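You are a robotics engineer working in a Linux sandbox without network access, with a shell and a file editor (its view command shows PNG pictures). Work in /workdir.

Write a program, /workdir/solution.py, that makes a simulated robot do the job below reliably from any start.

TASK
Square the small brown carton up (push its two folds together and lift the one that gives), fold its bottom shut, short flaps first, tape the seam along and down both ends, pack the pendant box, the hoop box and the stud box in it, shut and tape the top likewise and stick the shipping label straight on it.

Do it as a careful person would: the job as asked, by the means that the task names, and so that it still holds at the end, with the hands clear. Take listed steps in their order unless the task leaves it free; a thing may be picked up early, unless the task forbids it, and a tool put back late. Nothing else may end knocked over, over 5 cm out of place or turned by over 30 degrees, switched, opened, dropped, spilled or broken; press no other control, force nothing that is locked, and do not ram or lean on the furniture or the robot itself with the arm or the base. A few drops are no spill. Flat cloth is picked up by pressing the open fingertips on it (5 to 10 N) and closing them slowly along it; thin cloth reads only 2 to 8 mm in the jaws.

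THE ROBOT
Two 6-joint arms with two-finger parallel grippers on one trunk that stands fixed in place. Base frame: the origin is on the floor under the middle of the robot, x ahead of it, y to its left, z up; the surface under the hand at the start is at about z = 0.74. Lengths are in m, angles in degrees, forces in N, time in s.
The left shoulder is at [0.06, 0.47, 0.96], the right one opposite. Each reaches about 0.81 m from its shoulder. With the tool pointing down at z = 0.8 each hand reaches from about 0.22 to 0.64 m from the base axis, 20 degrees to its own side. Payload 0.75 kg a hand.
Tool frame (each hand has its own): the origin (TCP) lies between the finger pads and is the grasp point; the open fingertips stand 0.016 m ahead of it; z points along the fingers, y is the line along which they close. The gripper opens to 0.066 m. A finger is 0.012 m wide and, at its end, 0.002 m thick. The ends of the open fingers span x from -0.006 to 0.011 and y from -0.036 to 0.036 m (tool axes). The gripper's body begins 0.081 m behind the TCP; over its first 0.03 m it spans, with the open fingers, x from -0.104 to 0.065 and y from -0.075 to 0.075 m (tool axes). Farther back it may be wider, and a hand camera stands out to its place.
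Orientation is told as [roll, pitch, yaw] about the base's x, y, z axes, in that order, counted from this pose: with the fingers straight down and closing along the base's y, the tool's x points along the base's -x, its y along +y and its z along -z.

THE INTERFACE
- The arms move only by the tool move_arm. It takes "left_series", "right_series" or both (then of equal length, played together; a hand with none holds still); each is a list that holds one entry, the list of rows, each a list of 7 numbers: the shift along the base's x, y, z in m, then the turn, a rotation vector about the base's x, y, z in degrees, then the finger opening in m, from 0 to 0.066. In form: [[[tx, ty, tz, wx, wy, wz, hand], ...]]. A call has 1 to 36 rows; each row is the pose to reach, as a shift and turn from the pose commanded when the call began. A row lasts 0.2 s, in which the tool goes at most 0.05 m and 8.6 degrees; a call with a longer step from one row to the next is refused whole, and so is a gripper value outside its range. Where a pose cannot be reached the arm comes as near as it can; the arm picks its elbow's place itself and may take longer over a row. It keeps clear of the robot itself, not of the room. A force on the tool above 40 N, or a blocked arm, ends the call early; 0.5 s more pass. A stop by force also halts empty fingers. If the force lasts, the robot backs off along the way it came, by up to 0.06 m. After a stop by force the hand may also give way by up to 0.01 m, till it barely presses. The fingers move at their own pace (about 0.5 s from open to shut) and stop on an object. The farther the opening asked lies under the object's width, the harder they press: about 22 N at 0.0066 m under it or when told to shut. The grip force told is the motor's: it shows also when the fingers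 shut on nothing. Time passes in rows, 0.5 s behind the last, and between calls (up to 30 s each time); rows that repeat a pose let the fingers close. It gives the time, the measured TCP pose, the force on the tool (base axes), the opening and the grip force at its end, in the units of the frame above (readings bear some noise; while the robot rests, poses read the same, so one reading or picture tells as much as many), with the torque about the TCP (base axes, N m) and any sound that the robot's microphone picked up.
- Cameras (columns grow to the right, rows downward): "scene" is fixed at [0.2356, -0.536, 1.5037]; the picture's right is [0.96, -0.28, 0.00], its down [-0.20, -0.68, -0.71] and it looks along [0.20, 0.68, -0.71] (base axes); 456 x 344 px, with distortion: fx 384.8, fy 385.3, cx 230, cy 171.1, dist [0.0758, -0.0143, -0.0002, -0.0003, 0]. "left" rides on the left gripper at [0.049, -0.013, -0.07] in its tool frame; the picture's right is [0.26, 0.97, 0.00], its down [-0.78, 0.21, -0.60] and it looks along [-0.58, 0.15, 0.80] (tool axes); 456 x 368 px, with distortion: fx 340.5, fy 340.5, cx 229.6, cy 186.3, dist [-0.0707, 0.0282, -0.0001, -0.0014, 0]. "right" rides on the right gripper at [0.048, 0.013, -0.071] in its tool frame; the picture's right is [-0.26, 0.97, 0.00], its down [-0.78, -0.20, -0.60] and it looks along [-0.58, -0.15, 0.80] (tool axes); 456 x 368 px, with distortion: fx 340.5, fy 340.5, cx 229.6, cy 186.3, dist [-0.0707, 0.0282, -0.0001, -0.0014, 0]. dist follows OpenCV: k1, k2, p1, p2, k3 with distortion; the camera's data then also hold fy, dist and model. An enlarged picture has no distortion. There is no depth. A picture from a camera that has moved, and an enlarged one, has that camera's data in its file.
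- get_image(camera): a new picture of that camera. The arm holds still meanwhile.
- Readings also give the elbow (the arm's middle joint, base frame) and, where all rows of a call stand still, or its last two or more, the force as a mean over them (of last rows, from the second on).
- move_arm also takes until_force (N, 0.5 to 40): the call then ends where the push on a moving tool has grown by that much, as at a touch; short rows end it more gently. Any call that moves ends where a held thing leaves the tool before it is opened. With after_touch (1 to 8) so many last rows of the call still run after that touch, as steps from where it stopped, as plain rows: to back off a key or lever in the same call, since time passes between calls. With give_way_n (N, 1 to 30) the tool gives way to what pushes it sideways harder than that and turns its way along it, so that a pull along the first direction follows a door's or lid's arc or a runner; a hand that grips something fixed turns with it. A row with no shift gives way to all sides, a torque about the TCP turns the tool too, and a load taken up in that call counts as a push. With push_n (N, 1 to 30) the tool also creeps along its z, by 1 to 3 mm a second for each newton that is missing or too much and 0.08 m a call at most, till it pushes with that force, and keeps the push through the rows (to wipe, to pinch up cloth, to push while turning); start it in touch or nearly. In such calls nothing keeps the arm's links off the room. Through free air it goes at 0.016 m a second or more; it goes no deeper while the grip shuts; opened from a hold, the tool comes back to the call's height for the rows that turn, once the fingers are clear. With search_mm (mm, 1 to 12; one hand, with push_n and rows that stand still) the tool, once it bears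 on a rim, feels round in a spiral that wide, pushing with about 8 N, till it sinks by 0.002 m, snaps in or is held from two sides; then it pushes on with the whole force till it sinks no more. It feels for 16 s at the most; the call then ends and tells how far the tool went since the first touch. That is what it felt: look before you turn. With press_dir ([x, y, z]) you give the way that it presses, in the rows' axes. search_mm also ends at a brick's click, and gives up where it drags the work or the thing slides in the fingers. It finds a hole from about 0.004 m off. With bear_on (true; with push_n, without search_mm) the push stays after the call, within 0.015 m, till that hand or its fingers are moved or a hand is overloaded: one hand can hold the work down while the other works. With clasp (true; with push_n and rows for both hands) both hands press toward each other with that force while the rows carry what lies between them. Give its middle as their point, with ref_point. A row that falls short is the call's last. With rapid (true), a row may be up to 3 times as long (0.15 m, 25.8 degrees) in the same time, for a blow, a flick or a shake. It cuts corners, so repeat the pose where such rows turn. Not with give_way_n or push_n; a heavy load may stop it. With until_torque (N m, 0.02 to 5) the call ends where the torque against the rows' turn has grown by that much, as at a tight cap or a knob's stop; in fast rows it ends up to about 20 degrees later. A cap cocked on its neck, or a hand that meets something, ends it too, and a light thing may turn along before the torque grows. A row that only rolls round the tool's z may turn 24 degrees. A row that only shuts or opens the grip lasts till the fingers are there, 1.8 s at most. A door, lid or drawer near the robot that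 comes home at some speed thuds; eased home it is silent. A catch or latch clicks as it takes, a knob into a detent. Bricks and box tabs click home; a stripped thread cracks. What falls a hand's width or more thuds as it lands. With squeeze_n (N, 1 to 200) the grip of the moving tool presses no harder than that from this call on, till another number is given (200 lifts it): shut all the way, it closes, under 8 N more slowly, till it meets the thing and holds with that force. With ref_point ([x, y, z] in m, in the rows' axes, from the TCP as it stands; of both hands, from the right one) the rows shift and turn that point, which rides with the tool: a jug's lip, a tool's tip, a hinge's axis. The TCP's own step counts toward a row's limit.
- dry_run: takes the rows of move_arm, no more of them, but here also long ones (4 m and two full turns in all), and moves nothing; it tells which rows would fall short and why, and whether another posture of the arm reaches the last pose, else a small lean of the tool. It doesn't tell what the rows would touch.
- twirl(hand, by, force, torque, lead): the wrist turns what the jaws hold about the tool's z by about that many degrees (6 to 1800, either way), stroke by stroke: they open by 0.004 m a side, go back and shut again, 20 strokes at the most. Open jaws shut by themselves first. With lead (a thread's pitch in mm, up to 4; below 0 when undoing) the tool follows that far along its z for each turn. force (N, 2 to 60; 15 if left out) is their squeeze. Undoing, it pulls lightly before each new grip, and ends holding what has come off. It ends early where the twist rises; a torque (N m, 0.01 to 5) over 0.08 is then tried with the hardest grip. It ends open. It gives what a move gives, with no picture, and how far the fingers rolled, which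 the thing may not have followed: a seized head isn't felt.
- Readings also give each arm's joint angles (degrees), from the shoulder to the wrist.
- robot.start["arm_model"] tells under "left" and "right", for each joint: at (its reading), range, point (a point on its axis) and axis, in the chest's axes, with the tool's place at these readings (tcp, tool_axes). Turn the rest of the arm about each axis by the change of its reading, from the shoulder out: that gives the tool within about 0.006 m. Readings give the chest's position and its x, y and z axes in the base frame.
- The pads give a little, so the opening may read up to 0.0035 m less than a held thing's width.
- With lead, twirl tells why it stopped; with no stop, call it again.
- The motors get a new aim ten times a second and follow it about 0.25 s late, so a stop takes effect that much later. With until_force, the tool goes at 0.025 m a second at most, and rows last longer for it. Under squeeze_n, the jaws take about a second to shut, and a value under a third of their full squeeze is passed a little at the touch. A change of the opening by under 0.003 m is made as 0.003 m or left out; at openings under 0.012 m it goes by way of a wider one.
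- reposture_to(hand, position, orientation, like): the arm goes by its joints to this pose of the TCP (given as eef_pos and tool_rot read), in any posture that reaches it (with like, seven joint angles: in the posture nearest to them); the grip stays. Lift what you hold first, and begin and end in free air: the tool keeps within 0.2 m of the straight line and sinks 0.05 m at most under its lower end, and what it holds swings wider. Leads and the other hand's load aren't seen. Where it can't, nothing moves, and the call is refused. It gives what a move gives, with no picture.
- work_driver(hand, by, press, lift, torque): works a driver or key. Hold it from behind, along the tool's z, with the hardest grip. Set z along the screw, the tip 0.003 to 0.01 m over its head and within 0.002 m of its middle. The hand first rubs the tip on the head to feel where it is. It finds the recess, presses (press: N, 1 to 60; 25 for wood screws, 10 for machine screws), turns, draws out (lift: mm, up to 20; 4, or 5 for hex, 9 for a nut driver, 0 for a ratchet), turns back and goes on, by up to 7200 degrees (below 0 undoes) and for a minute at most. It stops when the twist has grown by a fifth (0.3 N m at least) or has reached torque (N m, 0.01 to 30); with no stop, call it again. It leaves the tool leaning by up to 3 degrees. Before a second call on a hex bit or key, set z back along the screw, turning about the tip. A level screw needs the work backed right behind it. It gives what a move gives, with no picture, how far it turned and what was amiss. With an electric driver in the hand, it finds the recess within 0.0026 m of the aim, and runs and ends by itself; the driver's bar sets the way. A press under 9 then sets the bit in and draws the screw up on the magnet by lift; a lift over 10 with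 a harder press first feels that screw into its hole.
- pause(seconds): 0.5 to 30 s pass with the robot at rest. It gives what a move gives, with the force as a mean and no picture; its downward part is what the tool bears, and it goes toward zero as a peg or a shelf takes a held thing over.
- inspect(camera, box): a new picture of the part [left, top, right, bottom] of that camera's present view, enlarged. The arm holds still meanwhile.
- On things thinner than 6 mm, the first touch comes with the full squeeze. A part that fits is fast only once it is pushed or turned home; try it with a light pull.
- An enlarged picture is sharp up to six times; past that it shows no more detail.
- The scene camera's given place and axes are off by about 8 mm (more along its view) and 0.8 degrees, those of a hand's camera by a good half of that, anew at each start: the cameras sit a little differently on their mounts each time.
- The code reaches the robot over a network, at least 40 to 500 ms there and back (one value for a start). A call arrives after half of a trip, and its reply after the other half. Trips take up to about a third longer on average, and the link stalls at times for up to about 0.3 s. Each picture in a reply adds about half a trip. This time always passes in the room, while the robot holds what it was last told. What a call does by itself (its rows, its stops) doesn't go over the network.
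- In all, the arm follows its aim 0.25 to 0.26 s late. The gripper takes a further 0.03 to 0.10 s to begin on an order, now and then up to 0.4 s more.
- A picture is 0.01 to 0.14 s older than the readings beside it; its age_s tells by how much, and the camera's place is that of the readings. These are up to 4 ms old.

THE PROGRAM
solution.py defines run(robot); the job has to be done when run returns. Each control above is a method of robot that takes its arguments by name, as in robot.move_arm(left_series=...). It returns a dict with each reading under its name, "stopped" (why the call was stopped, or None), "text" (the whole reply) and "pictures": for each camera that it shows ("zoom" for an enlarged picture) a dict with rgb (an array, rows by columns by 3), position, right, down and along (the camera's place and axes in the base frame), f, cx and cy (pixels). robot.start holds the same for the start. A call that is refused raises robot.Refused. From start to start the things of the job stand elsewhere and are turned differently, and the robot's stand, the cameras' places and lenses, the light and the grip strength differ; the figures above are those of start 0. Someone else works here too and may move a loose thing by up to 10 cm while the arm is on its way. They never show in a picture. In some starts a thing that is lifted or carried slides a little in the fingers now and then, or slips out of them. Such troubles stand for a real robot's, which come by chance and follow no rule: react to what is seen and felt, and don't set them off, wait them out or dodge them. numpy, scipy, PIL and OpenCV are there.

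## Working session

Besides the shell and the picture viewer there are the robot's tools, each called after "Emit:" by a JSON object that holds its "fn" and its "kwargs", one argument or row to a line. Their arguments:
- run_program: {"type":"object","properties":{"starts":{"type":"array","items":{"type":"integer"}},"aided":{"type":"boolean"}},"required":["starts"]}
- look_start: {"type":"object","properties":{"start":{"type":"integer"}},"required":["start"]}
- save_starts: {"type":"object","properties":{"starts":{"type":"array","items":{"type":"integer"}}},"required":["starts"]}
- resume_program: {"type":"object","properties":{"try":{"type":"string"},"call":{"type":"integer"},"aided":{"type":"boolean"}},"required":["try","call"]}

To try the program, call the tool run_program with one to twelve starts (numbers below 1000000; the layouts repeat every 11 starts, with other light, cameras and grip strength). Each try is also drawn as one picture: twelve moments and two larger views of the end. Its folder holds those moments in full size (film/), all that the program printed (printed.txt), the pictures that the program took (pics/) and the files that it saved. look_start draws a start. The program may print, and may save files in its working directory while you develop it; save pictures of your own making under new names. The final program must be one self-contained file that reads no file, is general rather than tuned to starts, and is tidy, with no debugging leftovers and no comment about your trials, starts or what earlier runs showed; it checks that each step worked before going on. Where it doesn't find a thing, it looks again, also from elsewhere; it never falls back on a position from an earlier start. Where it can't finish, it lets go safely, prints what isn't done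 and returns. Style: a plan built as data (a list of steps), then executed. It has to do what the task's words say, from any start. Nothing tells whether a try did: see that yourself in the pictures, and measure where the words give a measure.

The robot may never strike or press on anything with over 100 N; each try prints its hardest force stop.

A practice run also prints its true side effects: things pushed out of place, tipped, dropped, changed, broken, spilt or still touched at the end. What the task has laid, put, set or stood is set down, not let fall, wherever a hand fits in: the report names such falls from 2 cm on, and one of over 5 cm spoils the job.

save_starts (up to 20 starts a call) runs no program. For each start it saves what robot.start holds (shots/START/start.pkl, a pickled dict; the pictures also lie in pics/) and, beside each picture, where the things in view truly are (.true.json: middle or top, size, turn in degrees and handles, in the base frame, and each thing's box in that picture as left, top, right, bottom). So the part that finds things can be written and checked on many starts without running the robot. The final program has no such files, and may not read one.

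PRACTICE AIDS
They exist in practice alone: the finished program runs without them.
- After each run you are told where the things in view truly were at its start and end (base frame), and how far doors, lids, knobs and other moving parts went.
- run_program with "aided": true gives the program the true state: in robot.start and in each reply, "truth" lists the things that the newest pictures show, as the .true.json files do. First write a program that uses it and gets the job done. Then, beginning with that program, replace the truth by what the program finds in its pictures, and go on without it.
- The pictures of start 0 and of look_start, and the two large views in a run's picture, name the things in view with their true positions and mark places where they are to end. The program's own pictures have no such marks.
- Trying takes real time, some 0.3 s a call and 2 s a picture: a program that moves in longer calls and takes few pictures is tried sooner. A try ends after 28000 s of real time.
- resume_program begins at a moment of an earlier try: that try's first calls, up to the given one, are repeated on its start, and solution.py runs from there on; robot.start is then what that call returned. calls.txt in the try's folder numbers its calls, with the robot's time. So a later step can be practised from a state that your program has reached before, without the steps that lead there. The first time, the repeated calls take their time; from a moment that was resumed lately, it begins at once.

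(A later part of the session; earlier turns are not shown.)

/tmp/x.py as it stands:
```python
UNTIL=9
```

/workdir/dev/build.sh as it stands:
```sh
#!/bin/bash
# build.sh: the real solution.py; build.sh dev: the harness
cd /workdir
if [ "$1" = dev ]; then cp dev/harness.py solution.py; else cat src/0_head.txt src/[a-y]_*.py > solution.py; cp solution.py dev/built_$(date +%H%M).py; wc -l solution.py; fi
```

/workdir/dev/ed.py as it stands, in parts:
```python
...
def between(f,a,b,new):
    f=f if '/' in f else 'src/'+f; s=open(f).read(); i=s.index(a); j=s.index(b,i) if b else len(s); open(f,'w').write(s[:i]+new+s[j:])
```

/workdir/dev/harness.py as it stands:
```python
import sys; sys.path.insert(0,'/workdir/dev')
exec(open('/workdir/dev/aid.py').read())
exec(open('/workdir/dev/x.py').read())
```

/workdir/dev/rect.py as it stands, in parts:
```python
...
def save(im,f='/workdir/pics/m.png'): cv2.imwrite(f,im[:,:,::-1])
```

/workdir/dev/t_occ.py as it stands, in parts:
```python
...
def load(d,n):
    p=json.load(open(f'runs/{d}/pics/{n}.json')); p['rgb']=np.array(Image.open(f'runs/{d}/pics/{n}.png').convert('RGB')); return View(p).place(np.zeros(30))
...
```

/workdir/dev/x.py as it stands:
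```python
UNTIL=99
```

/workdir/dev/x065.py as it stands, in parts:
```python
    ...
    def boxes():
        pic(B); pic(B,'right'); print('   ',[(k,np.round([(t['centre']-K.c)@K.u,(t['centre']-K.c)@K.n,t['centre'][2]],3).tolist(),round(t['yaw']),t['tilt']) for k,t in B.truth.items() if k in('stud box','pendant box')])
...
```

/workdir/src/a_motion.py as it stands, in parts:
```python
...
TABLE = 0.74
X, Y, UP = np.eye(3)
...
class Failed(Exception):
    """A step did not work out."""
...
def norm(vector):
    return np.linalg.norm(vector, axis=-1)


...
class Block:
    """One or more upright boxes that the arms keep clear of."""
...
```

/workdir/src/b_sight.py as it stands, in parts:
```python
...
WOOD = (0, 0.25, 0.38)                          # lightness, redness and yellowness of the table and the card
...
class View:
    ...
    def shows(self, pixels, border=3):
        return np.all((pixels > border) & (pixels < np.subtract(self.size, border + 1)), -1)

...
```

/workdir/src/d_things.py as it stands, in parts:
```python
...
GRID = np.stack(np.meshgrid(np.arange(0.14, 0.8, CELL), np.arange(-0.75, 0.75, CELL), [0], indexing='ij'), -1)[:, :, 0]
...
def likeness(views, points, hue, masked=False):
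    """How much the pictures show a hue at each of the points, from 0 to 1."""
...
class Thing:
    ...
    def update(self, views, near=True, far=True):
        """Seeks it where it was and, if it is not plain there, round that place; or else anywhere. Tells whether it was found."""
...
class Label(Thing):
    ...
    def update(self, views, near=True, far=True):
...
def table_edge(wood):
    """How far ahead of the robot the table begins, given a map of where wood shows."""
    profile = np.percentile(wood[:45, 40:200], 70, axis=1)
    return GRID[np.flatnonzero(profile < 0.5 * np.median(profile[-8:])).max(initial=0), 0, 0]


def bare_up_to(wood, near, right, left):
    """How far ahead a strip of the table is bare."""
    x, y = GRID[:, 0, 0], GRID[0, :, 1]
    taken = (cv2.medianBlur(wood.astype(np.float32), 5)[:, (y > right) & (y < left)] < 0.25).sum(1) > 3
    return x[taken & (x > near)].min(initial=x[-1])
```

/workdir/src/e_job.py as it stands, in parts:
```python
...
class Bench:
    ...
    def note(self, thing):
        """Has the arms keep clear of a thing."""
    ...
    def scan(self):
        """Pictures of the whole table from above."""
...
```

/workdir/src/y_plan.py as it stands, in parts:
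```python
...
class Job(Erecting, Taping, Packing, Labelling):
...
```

View /workdir/pics/m.png

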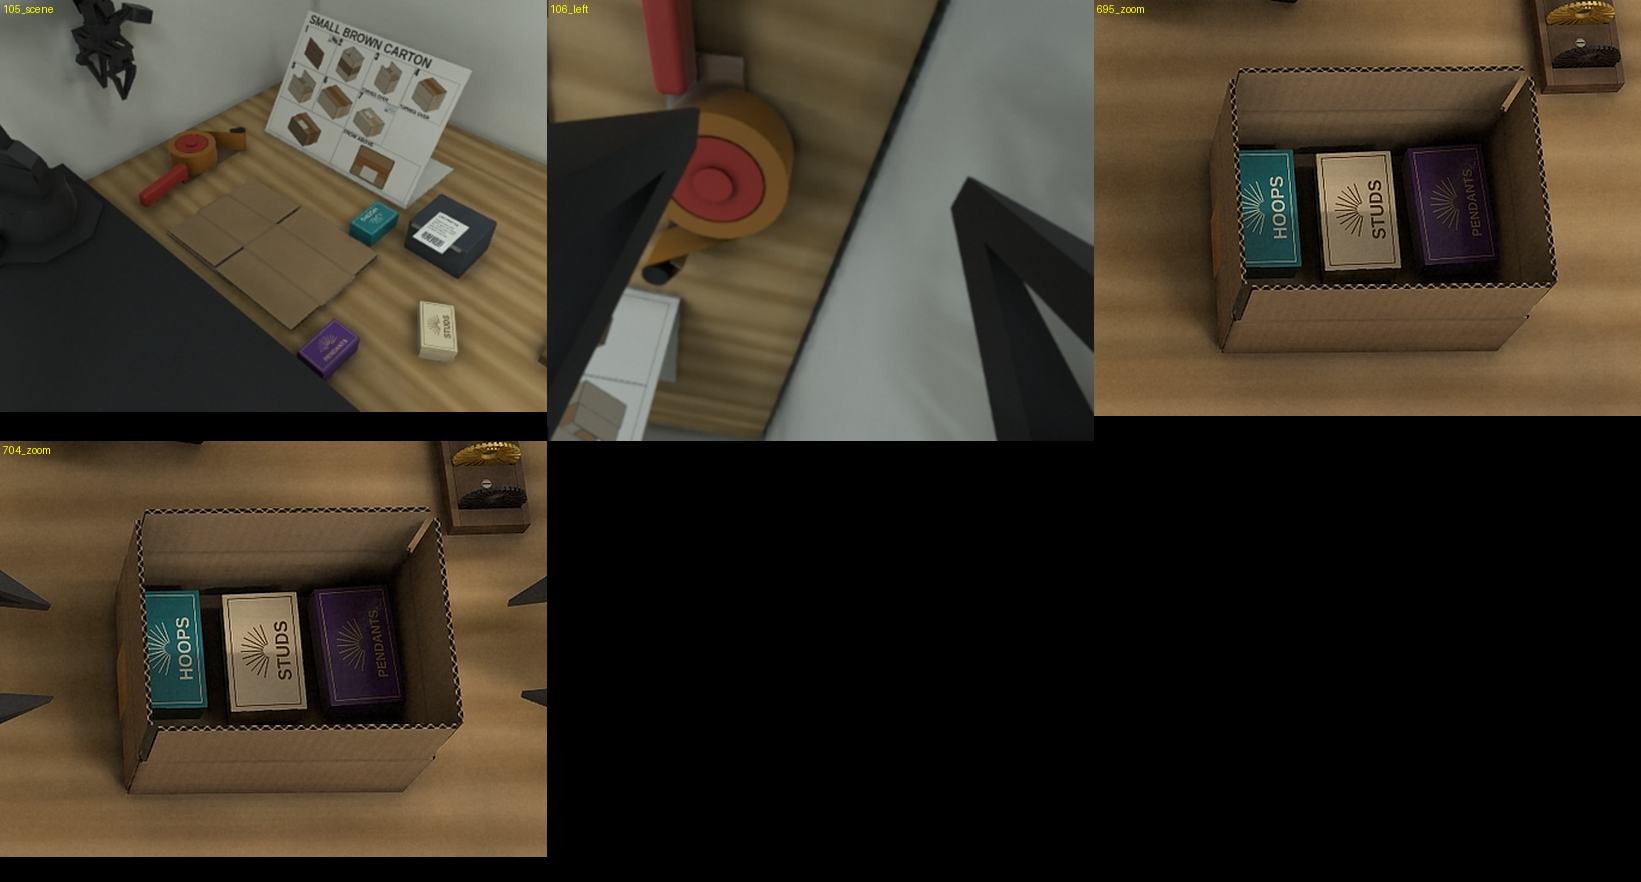

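```bash
cd /workdir && cat src/c_fit.py src/d_things.py
```

```text
# ---------------------------------------------------------------- fitting shapes to pictures
# A solid is a convex prism: its lower and its upper ring of corners. A shape gives solids for a vector of values.

def prism(outline, low, high):
    return np.array([np.c_[outline, np.full(len(outline), z)] for z in (low, high)])


def slab(x, y, z):
    return prism([(x[0], y[0]), (x[1], y[0]), (x[1], y[1]), (x[0], y[1])], *z)


def drum(centre, radius, z):
    return prism([centre + radius * toward(a)[:2] for a in range(0, 360, 15)], *z)


def placed(solids, origin, axes):
    return [origin + solid @ axes.T for solid in solids]


def corners_of(solids):
    return np.vstack([solid.reshape(-1, 3) for solid in solids])


def faces(solid):
    """The outward normals of the sides and the two ends, and their offsets."""
    low, high = solid
    cap = np.cross(low[1] - low[0], low[2] - low[1])
    normals = unit(np.vstack([np.cross(np.roll(low, -1, 0) - low, high - low), cap, cap]))
    points = np.vstack([low, low[0], high[0]])
    normals *= np.sign(((points - solid.mean((0, 1))) * normals).sum(1))[:, None]
    return normals, (points * normals).sum(1)


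def hidden(solids, eye, points):
    covered = np.zeros(len(points), bool)
    for solid in solids:
        normals, offsets = faces(solid)
        rate = (points - eye) @ normals.T + 1e-12
        meet = (offsets - 0.0002 - normals @ eye) / rate
        covered |= np.where(rate < 0, meet, 0).max(1) < np.where(rate > 0, meet, 1).min(1).clip(max=1)
    return covered


class Edges:
    """Points along the edges of solids that can be seen from a place."""

    def __init__(self, solids, eye, spacing, only=None):
        pairs, first = [], 0
        for number, solid in enumerate(solids):
            ring = np.arange(solid.shape[1])
            normals, offsets = faces(solid)
            facing = (normals @ eye > offsets)[:-2]
            upright = ring if len(ring) == 4 else ring[facing != np.roll(facing, 1)]
            rims = np.c_[ring, np.roll(ring, -1)]
            if only is None or number in only:
                pairs += list(first + np.vstack([rims, rims + len(ring), np.c_[upright, upright + len(ring)]]))
            first += 2 * len(ring)
        corners = corners_of(solids)
        counts = [int(norm(corners[a] - corners[b]) / spacing + 0.75) for a, b in pairs]
        self.ends = np.repeat(pairs, counts, 0).T
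        self.share = np.concatenate([(np.arange(n) + 0.5) / max(n, 1) for n in counts])[:, None]
        self.keep(~hidden(solids, eye, self.points(corners)))

    def keep(self, chosen):
        self.ends, self.share = self.ends[:, chosen], self.share[chosen]

    def points(self, corners):
        return corners[self.ends[0]] * (1 - self.share) + corners[self.ends[1]] * self.share

    def across(self, view, corners):
        """The directions across the edges in a picture."""
        pixels = view.project(corners)
        return unit((pixels[self.ends[1]] - pixels[self.ends[0]] + 1e-9) @ [[0, 1], [-1, 0]])


def contrast(slopes, across):
    """How much of an edge there is across a direction."""
    x, y = across[..., :1], across[..., 1:]
    return norm(slopes[..., 0, :] * x + slopes[..., 1, :] * y) - norm(slopes[..., 1, :] * x - slopes[..., 0, :] * y)


def trace(view, solids, reach, masked, only=None, spacing=0.007):
    """Seeks the picture's edges beside those of the solids. Gives the edge points, their pixels, the directions
    across, how far off (in m) the picture's edges lie, and how plain they are."""
    corners, edges = corners_of(solids), Edges(solids, view.eye, spacing, only)
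    pixels = view.project(edges.points(corners))
    edges.keep(view.shows(pixels) & ~(masked & view.at(view.arms, pixels)))
    points, across = edges.points(corners), edges.across(view, corners)
    pixels, size = view.project(points), view.pixel_size(points)
    if not len(points):
        return edges, pixels, across, size, size
    steps = np.linspace(-1, 1, 21)
    offsets = np.maximum(reach / size, 1.5)[:, None] * steps
    probes = (pixels[:, None] + offsets[..., None] * across[:, None]).astype(np.float32)
    slopes = np.stack([cv2.remap(view.slopes[:, :, k], probes, None, cv2.INTER_LINEAR) for k in (0, 1)], 2)
    strength = contrast(slopes, across[:, None]) * ~(masked & view.at(view.arms, probes))
    peak = (strength >= np.roll(strength, 1, 1)) & (strength > np.roll(strength, -1, 1)) & (abs(steps) < 1)
    plain = np.tanh(strength.clip(0)) * peak
    best = np.arange(len(points)), (plain * (1 - 0.6 * steps ** 2)).argmax(1)
    return edges, pixels, across, offsets[best] * size, plain[best]


def fit(views, shape, values, spread, masked=True, reaches=(0.008, 0.006, 0.004, 0.003, 0.002, 0.002)):
    """Draws the shape's edges onto those of the pictures. The values keep within about their spread of the first."""
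    first = values = np.array(values, float)
    free = np.diag(spread)[np.flatnonzero(spread)]
    for reach in reaches:
        solids, moved = shape(values), np.array([corners_of(shape(values + step / 100)) for step in free])
        matrix, pull = np.eye(len(free)), free @ (first - values) / (free ** 2).sum(1)
        for view in views:
            edges, pixels, across, off, plain = trace(view, solids, reach, masked)
            size = view.pixel_size(edges.points(corners_of(solids)))
            slope = np.array([((view.project(edges.points(c)) - pixels) * across).sum(1) * size * 100 for c in moved])
            weight = plain ** 2 / (1 + (2.5 * off / reach) ** 2) / 0.003 ** 2
            matrix, pull = matrix + slope * weight @ slope.T, pull + slope * weight @ off
        values = values + np.linalg.solve(matrix, pull) @ free
    return values


def agreement(views, solids, masked=True, only=None, reach=0.0015):
    """The share of the solids' visible edges that the pictures show."""
    plain = np.concatenate([trace(view, solids, reach, masked, only)[4] for view in views])
    return plain.sum() / (len(plain) + 5)


def sweep(views, shape, values, reach, turns, step, masked=True, count=3):
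    """Tries a shape, whose first values are x, y and yaw, all over a patch of the table. Gives the best places."""
    line = np.arange(-reach, reach + 1e-6, step)
    shifts = np.array([(x, y, 0) for x in line for y in line], np.float32)
    scores = np.zeros((len(turns), len(shifts)))
    for view in views:
        width = 2 * int(0.6 * step / view.pixel_size(at_height(values, TABLE)) + 0.5) + 1
        maps = np.array([cv2.dilate(np.tanh(contrast(view.slopes, toward(a)[:2]).clip(0) / 1.5) * ~(masked & view.arms),
                                    np.ones((width, width))) for a in range(0, 180, 15)])
        maps = maps - 0.8 * np.array([cv2.blur(m, (5 * width, 5 * width)) for m in maps])
        maps[:, [0, -1]] = maps[:, :, [0, -1]] = 0
        for k, angle in enumerate(turns):
            solids = shape(np.r_[values[:2], values[2] + angle, values[3:]])
            corners, edges = corners_of(solids), Edges(solids, view.eye, 2.5 * step)
            kind = np.rint(heading(edges.across(view, corners).T) / 15).astype(int) % 12
            pixels = view.project(edges.points(corners) + shifts[:, None])
            column, row = np.clip(np.rint(pixels), 0, np.subtract(view.size, 1)).astype(int).transpose(2, 0, 1)
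            scores[k] += maps[kind, row, column].sum(1) / np.sqrt(len(kind))
    found = []
    for _ in range(count):
        k, j = np.unravel_index(scores.argmax(), scores.shape)
        found.append(np.r_[values[:2] + shifts[j, :2], values[2] + turns[k], values[3:]])
        scores[np.ix_(abs(wrap(np.subtract(turns, turns[k]))) < 7, norm(shifts - shifts[j]) < 2.5 * step)] = -np.inf
    return found


# ---------------------------------------------------------------- the things of the job

HALF_LONG, HALF_WIDE, CARD = 0.1, 0.075, 0.004      # the carton's inside, and its card
LONG_RIM, SHORT_RIM, FLAP = 0.0457, 0.0418, 0.076   # the hinges' distance from the middle, and the flaps' length
BOX = np.array([0.09, 0.055, 0.034])
LABEL, LABEL_LEVEL = np.array([0.09, 0.06]), TABLE + 0.075
BOX_HUES = {'pendant box': (-0.17, 0.3, -0.4), 'hoop box': (-0.1, -0.49, 0), 'stud box': (0.52, 0.13, 0.21)}
WHITE, RED = (0.6, 0.06, 0.06), (-0.3, 0.49, 0.07)
CELL = 0.005
GRID = np.stack(np.meshgrid(np.arange(0.14, 0.8, CELL), np.arange(-0.75, 0.75, CELL), [0], indexing='ij'), -1)[:, :, 0]

# The tape gun's axes start at its hub: x from the handle to the nose, z up as it lies on the table.
ROLLER, HANDLE, GUN_LEVEL = np.array([0.1075, -0.06, 0]), np.array([-0.0835, -0.027, 0]), TABLE + 0.029
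GUN = [slab((-0.187, -0.0585), (-0.038, -0.016), (-0.015, 0.015)), drum(np.zeros(2), 0.054, (-0.024, 0.024)),
       drum(np.zeros(2), 0.038, (0.024, 0.026)), drum(ROLLER[:2], 0.0125, (-0.024, 0.026))]


def carton_solids(corner, folds, legs):
    """The walls, with those flaps that are not folded yet, and the upper flaps. x runs along the carton and z through it.
    Walls and folds go left, right, near, far."""
    long, wide = HALF_LONG * X, HALF_WIDE * toward(corner)
    walls, flaps = [], []
    for k, (middle, along) in enumerate(((-long, wide), (long, wide), (-wide, long), (wide, long))):
        out = np.cross(unit(along), UP)
        out *= np.sign(out @ middle)
        half, middle, across, rim = norm(along), middle + CARD / 2 * out, (-CARD / 2, CARD / 2), (SHORT_RIM, LONG_RIM)[k // 2]
        height = -rim - FLAP * legs, rim + FLAP * (folds is None)
        walls += placed([slab((-half, half), across, height)], middle, np.c_[unit(along), out, UP])
        if folds is not None:
            flaps += placed([slab((0.002 - half, half - 0.002), across, (0, FLAP))], middle + rim * UP,
                            np.c_[unit(along), arc(folds[k], out, 1), arc(90 + folds[k], out, 1)])
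    return walls + flaps


def likeness(views, points, hue, masked=False):
    """How much the pictures show a hue at each of the points, from 0 to 1."""
    total, seen, leeway = 0, 0, (0.45 if hue[0] > 0 else 0.9, 0.2, 0.2)
    for view in views:
        pixels = view.project(points)
        valid = view.shows(pixels) & ~(masked & view.at(view.arms, pixels))
        total, seen = total + valid * np.exp(-norm((view.at(view.hues, pixels) - hue) / leeway) ** 2), seen + valid
    return total / (seen + 0.3)


def peaks(image, count):
    """The places on the table at which a map stands out from what lies round them."""
    image = cv2.blur(image, (11, 11)) - 1.5 * cv2.blur(image, (35, 35))
    for _ in range(count):
        place = GRID[np.unravel_index(image.argmax(), image.shape)]
        image[norm(GRID - place) < 0.05] = -1
        yield place


class Thing:
    """Something to be found in pictures. Its values begin with x, y and yaw."""
    level, hue, patch = TABLE, None, None   # the height, hue and half size of a plain part round its origin
    radius, stray, masked, enough, sure = 0.09, 0.024, True, 0.4, 0.6
    spread, turns = [0.01, 0.01, 5], np.arange(0, 180, 6.0)

    def __init__(self, name):
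        self.name, self.values = name, np.zeros(len(self.spread))

    @property
    def centre(self):
        return at_height(self.values, self.level)

    @property
    def axes(self):
        return spin(self.values[2])

    def facing(self, views, point):
        """The views that show a point best."""
        views = [view for view in views if view.shows(view.project(point), 15)]
        return sorted(views, key=lambda view: norm(view.project(point) - np.divide(view.size, 2)))[:6]

    def score(self, views, values):
        score = agreement(views, self.shape(values), self.masked)
        if self.hue is not None:
            spots = np.array(list(itertools.product(*np.outer(self.patch, np.linspace(-1, 1, 7)), [0])))
            points = at_height(values, self.level) + spots @ spin(values[2]).T
            score *= min(1, 3.5 * likeness(views, points, self.hue, self.masked).mean())
        return score

    def best(self, views, values, reach, turns, step, count=2):
        views = self.facing(views, at_height(values, self.level))
        fits = [fit(views, self.shape, guess, self.spread, self.masked)
                for guess in sweep(views, self.shape, values, reach, turns, step, self.masked, count if views else 0)]
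        return max([(self.score(views, found), found) for found in fits], key=lambda pair: pair[0], default=(0, values))

    def anywhere(self, views, within=2.0):
        alike = likeness(views, GRID + self.level * UP, self.hue) * (norm(GRID - at_height(self.values, 0)) < within)
        return [self.best(views, place, 0.024, self.turns, 0.004) for place in peaks(alike, 4)]

    def around(self, views):
        return self.anywhere(views, 0.17)

    def update(self, views, near=True, far=True):
        """Seeks it where it was and, if it is not plain there, round that place; or else anywhere. Tells whether it was found."""
        if near:
            results = [self.best(views, self.values, self.stray, np.arange(-9, 10, 3.0), self.stray / 8)]
            if views and far and results[0][0] < self.sure:
                results += [(score - 0.08, values) for score, values in self.around(views)]
        else:
            results = self.anywhere(views)
        self.quality, values = max(results, key=lambda pair: pair[0], default=(0, None))
        if self.quality >= self.enough:
            self.values = values
        return self.quality >= self.enough


class Box(Thing):
    size, level, patch, enough, sure = BOX, LID, (0.038, 0.021), 0.48, 0.66

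    def __init__(self, name):
        super().__init__(name)
        self.hue = BOX_HUES[name]

    def shape(self, values):
        return placed([slab(*np.outer(self.size, [-0.5, 0.5]))], at_height(values, TABLE + self.size[2] / 2), spin(values[2]))


class TippedBox(Box):
    """A box that has got onto its long side."""
    size, level, patch = BOX[[0, 2, 1]], TABLE + BOX[1], (0.038, 0.011)

    def underside(self, views):
        """The way in which its bottom faces: that is plain, and the lid is printed."""
        def mottled(out):
            spots = np.array(list(itertools.product(np.linspace(-0.032, 0.032, 25), [0], np.linspace(-0.043, -0.012, 13))))
            points = self.centre + BOX[2] / 2 * out + spots @ self.axes.T
            faces = [view for view in views if unit(view.eye - self.centre) @ out > 0.3 and view.shows(view.project(points)).all()]
            return np.median([view.at(view.tones, view.project(points))[:, 0].std() for view in faces] or 0.05)

        return min(self.axes[:, 1], -self.axes[:, 1], key=mottled)


class Label(Thing):
    """The label on its feeder; its yaw points from the free end inward."""
    level, hue, patch, radius, masked, turns = LABEL_LEVEL, WHITE, (0.04, 0.026), 0.11, False, np.arange(-60, 61, 5.0)

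    @property
    def tip(self):
        return self.centre - LABEL[0] / 2 * self.axes[:, 0]

    def shape(self, values):
        solids = [slab(*np.outer(LABEL, [-0.5, 0.5]), (-0.0005, 0)),
                  slab((-0.013, 0.095), (-0.0585, 0.0585), (TABLE - LABEL_LEVEL, -0.001))]
        return placed(solids, at_height(values, LABEL_LEVEL), spin(values[2]))

    def update(self, views, near=True, far=True):
        views = [view.unprinted() for view in views]
        found = super().update(views, near, far)
        if found:
            self.values = fit(self.facing(views, self.centre), lambda values: self.shape(values)[:1],
                              self.values, self.spread, self.masked)
        return found


class LaidLabel(Label):
    """As much of the label as lies flat on the carton, from its far end on."""
    level, masked, enough = TABLE + 2 * LONG_RIM + CARD, True, 0.5

    def __init__(self, values, length):
        self.name, self.values, self.length = 'label', values, length

    def shape(self, values):
        solid = slab(LABEL[0] / 2 - np.array([self.length, 0]), LABEL[1] * np.array([-0.5, 0.5]), (-0.0005, 0))
        return placed([solid], at_height(values, self.level), spin(values[2]))


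class Gun(Thing):
    level, hue, patch, radius, turns = GUN_LEVEL + 0.026, RED, (0.024, 0.024), 0.17, np.arange(-180, 180, 5.0)

    def shape(self, values):
        return placed(GUN, at_height(values, GUN_LEVEL), spin(values[2]))


class Blank(Thing):
    """The carton on its side: x, y and yaw of the wall on the table, and the angle at which the next one rises."""
    radius, enough, sure, spread = 0.23, 0.42, 0.68, [0.01, 0.01, 5, 3]

    @property
    def hinge(self):
        """The middle of the right edge of the wall on the table."""
        return self.centre + HALF_LONG * self.axes[:, 0] + CARD / 2 * UP

    def shape(self, values):
        axes = np.c_[toward(values[2]), UP, toward(values[2] - 90)]
        middle = at_height(values, TABLE + CARD) + axes @ (HALF_WIDE * toward(values[3]))
        return placed(carton_solids(values[3], None, True), middle, axes)

    def around(self, views):
        if self.values[3] < 10:
            return [self.best(views, self.values, 0.12, np.arange(-60, 61, 3.0), 0.006, 3)]
        return [self.best(views, np.r_[self.values[:3], rise], 0.12, np.arange(-12, 13, 4.0), 0.006, 1)
                for rise in range(4, 95, 8)]

    def anywhere(self, views):
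        if self.values[3] > 10:
            return [self.best(views, np.r_[self.values[:3], rise], 0.2, np.arange(-36, 37, 6.0), 0.008, 1)
                    for rise in range(4, 95, 8)]

        def outline(values):
            return placed([slab((-0.177, 0.177), (-0.12, 0.12), (0, 2 * CARD))], at_height(values, TABLE), spin(values[2]))

        patch, results = np.array([0.42, 0.15, TABLE]), []
        for x, y, yaw in sweep(self.facing(views, patch), outline, patch * [1, 1, 0], 0.24, np.arange(0, 180, 3.0), 0.008):
            for way in (yaw, yaw - 180):
                guess = np.r_[[x, y] - HALF_WIDE * toward(way)[:2], way, 2]
                results.append(self.best(views, guess, 0.009, np.arange(-3, 4, 1.5), 0.003, 1))
        return results


class Carton(Thing):
    """The carton on end: x, y and yaw, the angle of its corners, and how far the four upper flaps are folded."""
    radius, stray, enough, sure, spread = 0.17, 0.048, 0.28, 0.45, [0.01, 0.01, 5, 4, 6, 6, 6, 6]
    legs = True     # the lower flaps are still open, and it stands on them
    taped = 0       # the length of the upper seam that is taped, from its right end on

    @property
    def middle(self):
        return at_height(self.values, TABLE + LONG_RIM + (FLAP if self.legs else CARD / 2))

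    @property
    def level(self):
        return self.middle[2] + SHORT_RIM

    @property
    def folds(self):
        return self.values[4:]

    def shape(self, values):
        folds, tape = values[4:], []
        if self.taped:
            folds = np.where(folds > 75, 90, folds)
            tape = [slab(HALF_LONG + CARD - np.array([self.taped, 0]), (-0.024, 0.024), LONG_RIM + np.array([0.002, 0.0025]))]
        return placed(carton_solids(values[3], folds, self.legs) + tape, at_height(values, self.middle[2]), spin(values[2]))

    def around(self, views):
        return [self.best(views, self.values, 0.12, np.arange(-36, 37, 4.0), 0.006, 3)]

    def anywhere(self, views):
        return [self.best(views, self.values, 0.2, np.arange(-90, 90, 5.0), 0.008, 4)]

    def recognise(self, views, states):
        """Finds which of several states the flaps are in, and how far the long ones are folded."""
        fits = [self.best(views, np.r_[self.values[:4], folds], self.stray, np.arange(-9, 10, 3.0), self.stray / 8)
                for folds in states]
        self.values = max(fits, key=lambda pair: pair[0])[1]
        if 15 < self.folds[2] < 75:
            self.taped = 0
            for k in (2, 3):
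                self.read_fold(views, k, 0, 70)

    def read_fold(self, views, k, low, high, trust=0):
        """Finds how far a flap is folded, between two bounds. With trust, only plain edges overrule what is expected."""
        def shown(angle):
            self.values[4 + k] = angle
            solids = self.shape(self.values)
            edges = sum((trace(view, solids, 0.0025, True, [4 + k])[4] - 0.3).sum() for view in views)
            return edges + trust * (abs(angle - expected) < 8)

        self.values, expected = self.values.copy(), self.folds[k]
        self.values[4 + k] = max(np.arange(low, high + 1, 2.5), key=shown)


def table_edge(wood):
    """How far ahead of the robot the table begins, given a map of where wood shows."""
    profile = np.percentile(wood[:45, 40:200], 70, axis=1)
    return GRID[np.flatnonzero(profile < 0.5 * np.median(profile[-8:])).max(initial=0), 0, 0]


def bare_up_to(wood, near, right, left):
    """How far ahead a strip of the table is bare."""
    x, y = GRID[:, 0, 0], GRID[0, :, 1]
    taken = (cv2.medianBlur(wood.astype(np.float32), 5)[:, (y > right) & (y < left)] < 0.25).sum(1) > 3
    return x[taken & (x > near)].min(initial=x[-1])
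```

```bash
cd /workdir && python3 - <<'EOF'
import json,numpy as np
d=json.load(open('runs/149_start1052/pics/106_left.json')); print(d.keys())
for u,v in ((935-547,30),(770-547,425)):
    u,v=u/1.2,v/1.2
    r=np.array(d['along'])+np.array(d['right'])*(u-d['cx'])/d['f']+np.array(d['down'])*(v-d['cy'])/d['f']
    p=np.array(d['position']); print(p+r*(0.74-p[2])/r[2])
EOF
cat src/b_sight.py; grep -n "scan()\|'wall'" src/*.py
```

```text
dict_keys(['position', 'right', 'down', 'along', 'f', 'cx', 'cy', 'fy', 'dist', 'model', 'age_s'])
[0.29457371 0.65370655 0.74      ]
[0.81086345 0.61024751 0.74      ]


# ---------------------------------------------------------------- cameras

# Standard errors: the scene camera's place and turn, then for each arm its joints and its camera's place and turn.
ERRORS = np.r_[[0.006] * 3, [0.6] * 3, np.tile([.5, .5, .5, 2.5, 2.5, 2.5, .003, .003, .003, .4, .4, .4], 2)]
LID = TABLE + 0.034                             # the boxes' printed lids give the level
WOOD = (0, 0.25, 0.38)                          # lightness, redness and yellowness of the table and the card
LENS = np.array([0.0485, -0.013, -0.0705])      # the left camera in its tool's axes; the right one mirrors it
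LENS_AXES = frame([-0.58, 0.15, 0.8], np.array([0.26, 0.97, 0]))


class View:
    """A picture freed of distortion, and the place from which it was taken."""

    def __init__(self, picture, hand=None):
        self.hand, self.q = hand, hand and hand.q_read
        self.focal = np.array([picture['f'], picture.get('fy', picture['f'])])
        self.middle = np.array([picture['cx'], picture['cy']])
        self.told = np.array(picture['position']), frame(picture['along'], np.array(picture['right']))
        self.rgb = np.ascontiguousarray(picture['rgb'])
        self.size = self.rgb.shape[1::-1]
        if 'dist' in picture:
            matrix = np.r_[np.c_[np.diag(self.focal), self.middle], [UP]]
            maps = cv2.initUndistortRectifyMap(matrix, np.array(picture['dist']), None, matrix, self.size, cv2.CV_32F)
            self.rgb = cv2.remap(self.rgb, *maps, cv2.INTER_CUBIC, borderMode=cv2.BORDER_REPLICATE)

    def place(self, errors):
        """Sets the true place and axes, given the errors of the cameras and joints."""
        eye, axes = self.told
        if self.hand is None:
            self.eye, self.axes = eye + errors[:3], turn(errors[3:6]) @ axes
        else:
            own = errors[6:18] if self.hand.sign > 0 else errors[18:]
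            (p, told), (true_p, true) = self.hand.fk(self.q), self.hand.fk(self.q + own[:6])
            self.eye = true_p + true @ (told.T @ (eye - p) + own[6:9])
            self.axes = true @ turn(own[9:]) @ told.T @ axes
        return self

    def project(self, points):
        local = (points - self.eye) @ self.axes
        return local[..., :2] / np.maximum(local[..., 2:], 0.01) * self.focal + self.middle

    def shows(self, pixels, border=3):
        return np.all((pixels > border) & (pixels < np.subtract(self.size, border + 1)), -1)

    def local_rays(self, pixels):
        flat = (np.asarray(pixels, float) - self.middle) / self.focal
        return unit(np.concatenate([flat, np.ones_like(flat[..., :1])], -1))

    def pixel_size(self, points):
        return norm(points - self.eye) / self.focal[0]

    def tones(self):
        """Lightness, redness and yellowness, as logarithms so that the light's strength drops out."""
        r, g, b = np.log(cv2.GaussianBlur(self.rgb.astype(np.float32), (0, 0), 0.9) + 10).transpose(2, 0, 1)
        return np.dstack([(r + g + b) / 3, r - g, g - b])

    def slopes(self):
        """The change of the tones along columns and rows, in units of a plain edge."""
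        slopes = np.stack([cv2.Sobel(self.tones * np.float32([1, 2, 1.3]), cv2.CV_32F, 1 - k, k) / 8 for k in (0, 1)], 2)
        return slopes / max(0.018, 2.5 * np.median(np.sqrt((slopes ** 2).sum((2, 3)))))

    def hues(self):
        """The tones set so that the wood has its known hue, which frees them of the camera's colour cast."""
        tones = self.tones[::3, ::3].reshape(-1, 3)
        wooden = (abs(tones[:, 1] - WOOD[1]) < 0.2) & (abs(tones[:, 2] - WOOD[2]) < 0.26) & (tones[:, 0] > 3.9)
        hues = self.tones - np.float32(np.median(tones[wooden], 0) - WOOD if wooden.sum() > 200 else (4.7, 0, 0))
        hues[..., 1:] /= np.maximum(norm(hues[..., 1:]) / 0.5, 1)[..., None]
        return hues

    def arms(self):
        """Where the picture is grey and not bright over some width, as the robot is."""
        dull = (norm(self.hues[..., 1:]) < 0.24) & (self.hues[..., 0] < 0.1)
        return cv2.dilate(cv2.morphologyEx(dull.astype(np.uint8), cv2.MORPH_OPEN, np.ones((7, 7))), np.ones((7, 7))) > 0

    def unprinted(self):
        """The same view with fine dark print wiped off."""
        view = copy.copy(self)
        view.rgb = cv2.morphologyEx(self.rgb, cv2.MORPH_CLOSE, cv2.getStructuringElement(cv2.MORPH_ELLIPSE, (9, 9)))
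        for name in ('tones', 'slopes', 'hues'):
            view.__dict__.pop(name, None)
        return view

    def cover(self, middles, radii):
        """Counts balls as part of the arms."""
        for middle, radius in zip(middles, radii):
            if (middle - self.eye) @ self.axes[:, 2] > radius:
                centre, size = self.project(middle).astype(int).tolist(), int(radius / self.pixel_size(middle))
                self.arms = cv2.circle(self.arms.astype(np.uint8), centre, size, 1, -1) > 0

    def at(self, image, pixels):
        column, row = np.clip(np.rint(pixels), 0, np.subtract(self.size, 1)).astype(int).T
        return image[row.T, column.T]


def features(view):
    """Rays to distinct spots of a picture, and their descriptions."""
    grey = cv2.cvtColor(view.rgb, cv2.COLOR_RGB2GRAY)
    bright = cv2.erode(cv2.blur(grey, (9, 9)), np.ones((7, 7))) > 0.45 * np.percentile(grey, 70)
    spots, looks = cv2.SIFT_create(900, contrastThreshold=0.015, enable_precise_upscale=True).detectAndCompute(
        grey, bright.astype(np.uint8))
    if looks is None:
        return np.zeros((0, 3)), np.zeros((0, 128))
    return view.local_rays([spot.pt for spot in spots]), np.sqrt(looks / looks.sum(1, keepdims=True))


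def matches(a, b, seen_a, seen_b):
    """The pairs of spots that two views share."""
    if min(len(seen_a[0]), len(seen_b[0])) < 10:
        return np.zeros((0, 2), int)
    likeness = seen_a[1] @ seen_b[1].T
    second, first = np.sqrt(2.001 - 2 * np.partition(likeness, -2, 1)[:, -2:].T)
    j = likeness.argmax(1)
    i = np.flatnonzero((first < 0.82 * second) & (likeness.argmax(0)[j] == np.arange(len(j))))
    rays_a, rays_b = seen_a[0][i], seen_b[0][j[i]]
    across = np.cross(rays_a @ a.axes.T, rays_b @ b.axes.T)
    near = abs(across @ (b.eye - a.eye)) < 0.06 * norm(across)
    if near.sum() >= 10:
        flat = [rays[near, :2] / rays[near, 2:] for rays in (rays_a, rays_b)]
        agree = cv2.findEssentialMat(*flat, np.eye(3), cv2.RANSAC, 0.99, 0.002, 300)[1]
        if agree is not None and agree.sum() >= 9:
            return np.c_[i, j[i]][near][agree.ravel() > 0]
    return np.zeros((0, 2), int)


def sightings(views):
    """For all spots seen three times or more: the view, the spot's number and the ray."""
    seen = [features(view) for view in views]
    first = np.cumsum([0] + [len(rays) for rays, _ in seen])
    links = np.vstack([matches(views[i], views[j], seen[i], seen[j]) + first[[i, j]]
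                       for i, j in itertools.combinations(range(len(views)), 2) if views[i].hand or views[j].hand])
    spot = connected_components(coo_matrix((np.ones(len(links)), links.T), shape=(first[-1],) * 2), False)[1]
    view = np.repeat(np.arange(len(views)), np.diff(first))
    _, pair, count = np.unique(spot * 1000 + view, return_inverse=True, return_counts=True)
    keep = count[pair] == 1
    keep &= np.bincount(spot, keep)[spot] >= 3
    return view[keep], np.unique(spot[keep], return_inverse=True)[1], np.vstack([rays for rays, _ in seen])[keep]


def adjust(views, errors):
    """Finds the errors with which the rays of all views meet. Also gives the spots and the well matched sightings."""
    view, spot, ray = sightings(views)
    gather = coo_matrix((np.ones(len(spot)), (spot, np.arange(len(spot))))).tocsr()

    def misses(guess, weight):
        for v in views:
            v.place(guess)
        eye, axes = np.array([v.eye for v in views])[view], np.array([v.axes for v in views])[view]
        along = np.einsum('nij,nj->ni', axes, ray)
        across = (np.eye(3) - along[:, :, None] * along[:, None]) * weight[:, None, None]
        points = np.linalg.solve((gather @ across.reshape(-1, 9)).reshape(-1, 3, 3) + 1e-9 * np.eye(3),
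                                 (gather @ np.einsum('nij,nj->ni', across, eye))[..., None])[..., 0]
        local = np.einsum('nji,nj->ni', axes, points[spot] - eye)
        return 340 * (local[:, :2] / np.maximum(local[:, 2:], 0.03) - ray[:, :2] / ray[:, 2:]), points

    def residuals(guess):
        miss, points = misses(guess, weight)
        return np.r_[(miss * np.sqrt(weight)[:, None]).ravel() / scale, (points[lids, 2] - LID) / 0.002]

    weight, lids = np.ones(len(spot)), []
    for round_ in range(18):
        miss, points = misses(errors, weight)
        scale = max(0.7, 1.2 * np.median(norm(miss)))
        weight = (1 + (norm(miss) / scale) ** 2) ** (-1 if round_ < 5 else -2) + 1e-6
        near = (abs(points[:, 2] - LID) < 0.01) & (gather @ (norm(miss) < 1.5) >= 4)
        if round_ >= 10 and near.sum() > 20:
            lids = near & (abs(points[:, 2] - np.median(points[near, 2])) < 0.002)
        now = residuals(errors)
        slope = np.array([(residuals(errors + step / 1000) - now) * 1000 for step in np.diag(ERRORS)])
        errors = errors - ERRORS * np.linalg.solve(slope @ slope.T + np.eye(len(errors)), slope @ now + errors / ERRORS)
    miss, points = misses(errors, weight)
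    good = norm(miss) < 1.5
    return errors, points[np.bincount(spot, good) >= 3], np.bincount(view[good], minlength=len(views))


class Eyes:
    """Takes pictures and knows the errors of the cameras and joints."""

    def __init__(self, bot):
        self.bot, self.errors = bot, np.zeros(len(ERRORS))
        self.whole = self.look()

    def look(self, hand=None):
        camera = hand.side if hand else 'scene'
        return View(self.bot.call('get_image', camera=camera)['pictures'][camera], hand).place(self.errors)

    def zoom(self, point, radius):
        """An enlarged scene picture of what lies round a point, or None if that is out of its sight."""
        middle = self.whole.project(point)
        half = radius * self.whole.focal[0] / norm(point - self.whole.eye) * np.array([1.15, 0.87])
        if not self.whole.shows(middle, -0.3 * half[1]):
            return None
        middle = np.clip(middle, half, self.whole.size - half)
        box = [int(edge) for edge in (*np.maximum(middle - half, 0), *(middle + half))]
        return View(self.bot.call('inspect', camera='scene', box=box)['pictures']['zoom']).place(self.errors)

    def calibrate(self, views):
        self.errors, points, counts = adjust(views, self.errors)
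        self.whole.place(self.errors)
        for hand, offset in zip(self.bot.hands, (self.errors[6:12], self.errors[18:24])):
            hand.q, hand.offset = hand.q + offset - hand.offset, offset
            hand.p, hand.R = hand.fk(hand.q)
        return points, counts
src/e_job.py:73:            views += self.scan()
src/e_job.py:86:        blocks['wall'] = Block((0.5, self.gun.values[1] + 0.35), (1, 0.4), 1.6)
src/e_job.py:165:        if len(free) < 2 or not thing.update([view for view in views if view] + self.scan(), near=False):
```

```bash
cd /workdir && cat dev/fake.py | head -80; cat dev/ed.py; grep -h "^gauge" runs/1[2-4]*/log.txt | cut -c1-200 | tail -50
```

```text
"""runs the plan against an ideal robot and a world that does as expected, to catch slips and reach errors: fake.py starts... [-u until]"""
import sys,pickle,os,json,glob,copy
FAKE=True
exec(open('/workdir/dev/aid.py').read())
os.makedirs('/tmp/fk',exist_ok=True); os.chdir('/tmp/fk')
EDGES=[.245,.2,.29,.23,.2,.18,.265,.2,.2,.225,.165]
GUNS={0:(.48,.52),1:(.40,.50),2:(.46,.48),3:(.52,.53),4:(.40,.60),5:(.35,.49),6:(.44,.5),7:(.42,.5),8:(.41,.58),9:(.42,.57),10:(.35,.5)}
class Fake:
    class Refused(Exception): pass
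    def __init__(s,k):
        s.start=pickle.load(open(f'/workdir/shots/{k}/start.pkl','rb')); s.B=Bot(s); s.S=dict(s.start); s.rows=0; s.calls=0; s.pics=0; s.T={}; s.k=k; s.low={}
        for f in sorted(glob.glob(f'/workdir/shots/{k}/pics/*.true.json')+glob.glob(f'/workdir/dev/truth{k}.json')):
            for t in json.load(open(f))['things']: s.T[t['name'].replace('small brown ','')]=t
        s.q={h.side:h.q_read for h in s.B.hands}; s.w={'left':.066,'right':.066}
        s.cmd={h.side:h.fk(s.q[h.side]) for h in s.B.hands}; s.start=s.reply()
    def reply(s,**k):
        r=dict(s.S,stopped=None,text='',**k)
        for h in s.B.hands:
            p,A=h.fk(s.q[h.side]); r[h.side+'_eef_pos']=list(p); r[h.side+'_tool_rot']=list(Rotation.from_matrix(A@DOWN).as_euler('xyz',True))
            r[h.side+'_joint angles']=list(np.insert(s.q[h.side],2,0)); r[h.side+'_gripper_width']=s.w[h.side]
        return r
    def check(s):
        J=Dev.job; f=[x for x in traceback.extract_stack() if '/src/' in x.filename and '/a_' not in x.filename]; where=f'{f[-1].name}:{f[-1].lineno}' if f else ''
        O=[h.balls(s.q[h.side]) for h in J.hands]
        for h,(o,r) in zip(J.hands,O):
            for n,b in J.bot.blocks.items():
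                if n in('things','back','carton'): continue
                d=(b.distance(o[0])-r)[4:].min()
                if d<0.004: k=(where,h.side[0],n); s.low[k]=min(s.low.get(k,1),d)
        D=norm(O[0][0][0][:,None]-O[1][0][0])-O[0][1][:,None]-O[1][1]; D[-6:]-=.025; D[:,-6:]-=.025; d=D.min()
        if d<0.005: k=(where,'arms %d-%d'%np.unravel_index(D.argmin(),D.shape)); s.low[k]=min(s.low.get(k,1),d)
    def move_arm(s,**a):
        s.calls+=1; H=[h for h in s.B.hands if h.side+'_series' in a]; n=len(a[H[0].side+'_series'][0]); assert n<=36; c0=dict(s.cmd)
        for i in range(n):
            for h in H:
                r=a[h.side+'_series'][0][i]; p0,A0=c0[h.side]; pose=p0+r[:3],turn(r[3:6])@A0; qs=h.postures(*pose)
                if qs:
                    q=min(qs,key=lambda q:abs(q-s.q[h.side]).max())
                    if abs(q-s.q[h.side]).max()>30: print('   ! jump',h.side,s.q[h.side].round(),q.round())
                    s.q[h.side]=q
                else: print('   ! no ik',h.side,pose[0])
                s.cmd[h.side]=pose; s.w[h.side]=max(r[6],0.022*(len(h.load)>0))
            s.check()
        s.rows+=n; return s.reply()
    def reposture_to(s,hand,position,orientation,like):
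        s.calls+=1; h=s.B.hands[hand=='right']
        for q in np.linspace(s.q[hand],np.delete(like,2),5)[1:]: s.q[hand]=q; s.check()
        s.cmd[hand]=h.fk(s.q[hand]); return s.reply()
    def pause(s,seconds): return s.reply()
    def get_image(s,camera): s.pics+=1; return {'text':'','pictures':{camera:s.S['pictures'][camera]}}
    def inspect(s,camera,box): r=s.get_image(camera); r['pictures']={'zoom':r['pictures'][camera]}; return r
def update(th,views,near=True,far=True):
    th.quality=1; T=F.T
    if near: return True
    if isinstance(th,Box): th.values=np.r_[T[th.name]['centre'][:2],T[th.name]['yaw']]
    if isinstance(th,Label): t=T['shipping label']; th.values=np.r_[t['centre'][:2],t['yaw']+90]
    if isinstance(th,Gun): t=T.get('red tape gun') or dict(centre=(*GUNS[F.k],0),yaw=10); th.values=np.r_[(t['centre']+spin(t['yaw'])@[.0335,.01,0])[:2],t['yaw']]
    if isinstance(th,Blank): t=T['carton inside']; th.values=np.r_[(t['top']+0.04*toward(t['yaw']+90))[:2],t['yaw'],2]
    return True
Thing.update=update; Eyes.calibrate=lambda s,v:None; likeness=lambda *a:0; table_edge=lambda w:EDGES[F.k]; bare_up_to=lambda w,n,*a:{0.5:0.59 if F.k==10 else .62,0.4:max(.44,EDGES[F.k]+.24)}[n]
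_ro=Job.roller; Job.roller=lambda s:np.r_[_ro(s)[:2],RADIUS]
Bot.touch=lambda s,h,d,x:s.shift(h,0.012*d) or True; Job.feel=lambda s,h,d,z:s.bot.shift(h,0.03*d); Job.holds_box=lambda s,h:True
exec(open('/workdir/dev/fakes.py').read())
def mark(job,k):
    if F.low: print('  ',STEPS[k][1],{' '.join(a):round(1000*v) for a,v in F.low.items()})
    F.low={}
exec(open('/workdir/dev/x.py').read())
for k in sys.argv[1:]:
    t=time.time(); print('--',k,end=' '); F=Fake(int(k)); run(F); print('   calls',F.calls,'rows',F.rows,'pics',F.pics,'%.0fs'%(time.time()-t))
def sub(f,a,b,n=1):
    f=f if '/' in f else 'src/'+f; s=open(f).read(); assert s.count(a)>=1,(f,a); s=s.replace(a,b) if n==0 else s.replace(a,b,n); open(f,'w').write(s)
def between(f,a,b,new):
    f=f if '/' in f else 'src/'+f; s=open(f).read(); i=s.index(a); j=s.index(b,i) if b else len(s); open(f,'w').write(s[:i]+new+s[j:])
gauge -1.2 [ 0.006 -0.001  0.   ] | pend q0.77 1mm 0d | hoop q0.77 1mm -0d | stud q0.72 1mm 0d | labe q0.78 2mm -0d | tape q0.74 1mm 1d | cart q0.67 2mm 1d
gauge -0.9 [-0.003  0.003  0.   ] | pend q0.84 1mm 0d | hoop q0.74 2mm 1d | stud q0.82 0mm 1d | labe q0.77 1mm -0d | tape q0.79 0mm 0d | cart q0.57 1mm 0d
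gauge -0.8 [-0.003  0.006  0.   ] | pend q0.75 1mm 1d | hoop q0.72 1mm 1d | stud q0.86 1mm 0d | labe q0.78 1mm 0d | tape q0.65 2mm 1d | cart q0.72 3mm 1d
gauge -1.2 [ 0.006 -0.     0.   ] | pend q0.77 1mm -0d | hoop q0.76 1mm -0d | stud q0.76 1mm 0d | labe q0.78 2mm 0d | tape q0.74 1mm 1d | cart q0.67 2mm 0d
gauge 0.1 [-0.01   0.001  0.   ] | pend q0.80 1mm -0d | hoop q0.74 1mm 0d | stud q0.85 2mm -0d | labe q0.67 3mm 0d | tape q0.83 6mm 1d | cart q0.57 3mm 1d
gauge 0.0 [-0.002  0.003  0.   ] | pend q0.82 0mm 1d | hoop q0.86 3mm -0d | stud q0.89 0mm 0d | labe q0.82 0mm 1d | tape q0.82 3mm 1d | cart q0.63 4mm -1d
gauge -1.2 [ 0.006 -0.     0.   ] | pend q0.78 0mm 0d | hoop q0.77 1mm -0d | stud q0.76 1mm 1d | labe q0.77 2mm -0d | tape q0.73 0mm -0d | cart q0.67 2mm 1d
gauge -0.9 [-0.004  0.003  0.   ] | pend q0.88 0mm 0d | hoop q0.76 1mm 1d | stud q0.91 0mm 1d | labe q0.76 1mm 0d | tape q0.89 1mm -1d | cart q0.66 2mm 0d
gauge 0.1 [-0.011  0.     0.   ] | pend q0.80 2mm -1d | hoop q0.74 2mm 1d | stud q0.85 3mm -0d | labe q0.68 4mm 0d | tape q0.84 7mm 1d | cart q0.59 3mm 1d
gauge 0.1 [-0.01   0.003  0.   ] | pend q0.81 0mm -0d | hoop q0.78 1mm -0d | stud q0.83 1mm 0d | labe q0.74 2mm 0d | tape q0.86 1mm 1d | cart q0.63 1mm 0d
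gauge 0.1 [-0.003  0.001  0.   ] | pend q0.79 0mm 0d | hoop q0.79 2mm -0d | stud q0.82 1mm 0d | labe q0.73 1mm 0d | tape q0.80 1mm -0d | cart q0.52 4mm -1d
gauge -1.2 [0.006 0.003 0.   ] | pend q0.76 0mm -0d | hoop q0.78 0mm 1d | stud q0.83 1mm 1d | labe q0.81 1mm -0d | tape q0.69 0mm 1d | cart q0.71 2mm 1d
gauge 0.2 [-0.01   0.001  0.   ] | pend q0.81 1mm 0d | hoop q0.74 1mm 1d | stud q0.78 2mm -0d | labe q0.65 3mm 0d | tape q0.85 5mm 2d | cart q0.61 1mm 0d
```

```bash
cd /workdir && python3 - <<'EOF'
exec(open('dev/ed.py').read())
between('e_job.py',"        things = [*self.boxes.values(), self.label, self.gun, self.blank]\n","    def note(self, thing):",'''        self.note_room(likeness(views, GRID + TABLE * UP, WOOD, True))
        things = [*self.boxes.values(), self.label, self.gun, self.blank]
        doubtful = [thing for thing in things if not thing.update(views, near=False) or thing.quality < thing.enough + 0.08]
        if doubtful:
            views += self.scan()
        for thing in things:
            if thing in doubtful and not thing.update(views, near=False):
                raise Failed(f'the {thing.name} is not to be seen')
            self.note(thing)
        del blocks['things'], blocks['back']
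        self.lane = np.array([max(self.edge + 0.075, 0.315), -0.3])
        self.queue = sorted(self.boxes, key=lambda name: norm(self.boxes[name].values[:2] - self.lane))

    def note_room(self, wood):
        """Has the arms keep clear of what stands round the bare part of the table, given a map of where wood shows."""
        blocks, front = self.bot.blocks, bare_up_to(wood, 0.4, -0.65, -0.3)
        blocks['leaflet'] = Block((bare_up_to(wood, 0.5, 0.25, 0.38) + 0.25, 0.275), (0.4, 0.35), 1.1)
        blocks['display'] = Block([(front + 0.2, -0.65), (front + 0.27, -0.65)], (0.4, 0.6), np.array([TABLE + 0.05, 1.1]))
        blocks['wall'] = Block((0.5, 0.62 + 0.2), (1, 0.4), 1.6)
        self.edge = table_edge(wood)

''')
EOF
cat > dev/x.py <<'EOF'
UNTIL=0
_nr=Job.note_room
def nr(s,wood):
    if 'FAKE' not in globals(): np.save('wood.npy',wood)
    _nr(s,wood)
Job.note_room=nr
EOF
dev/build.sh dev
```

```text
(no output)
```

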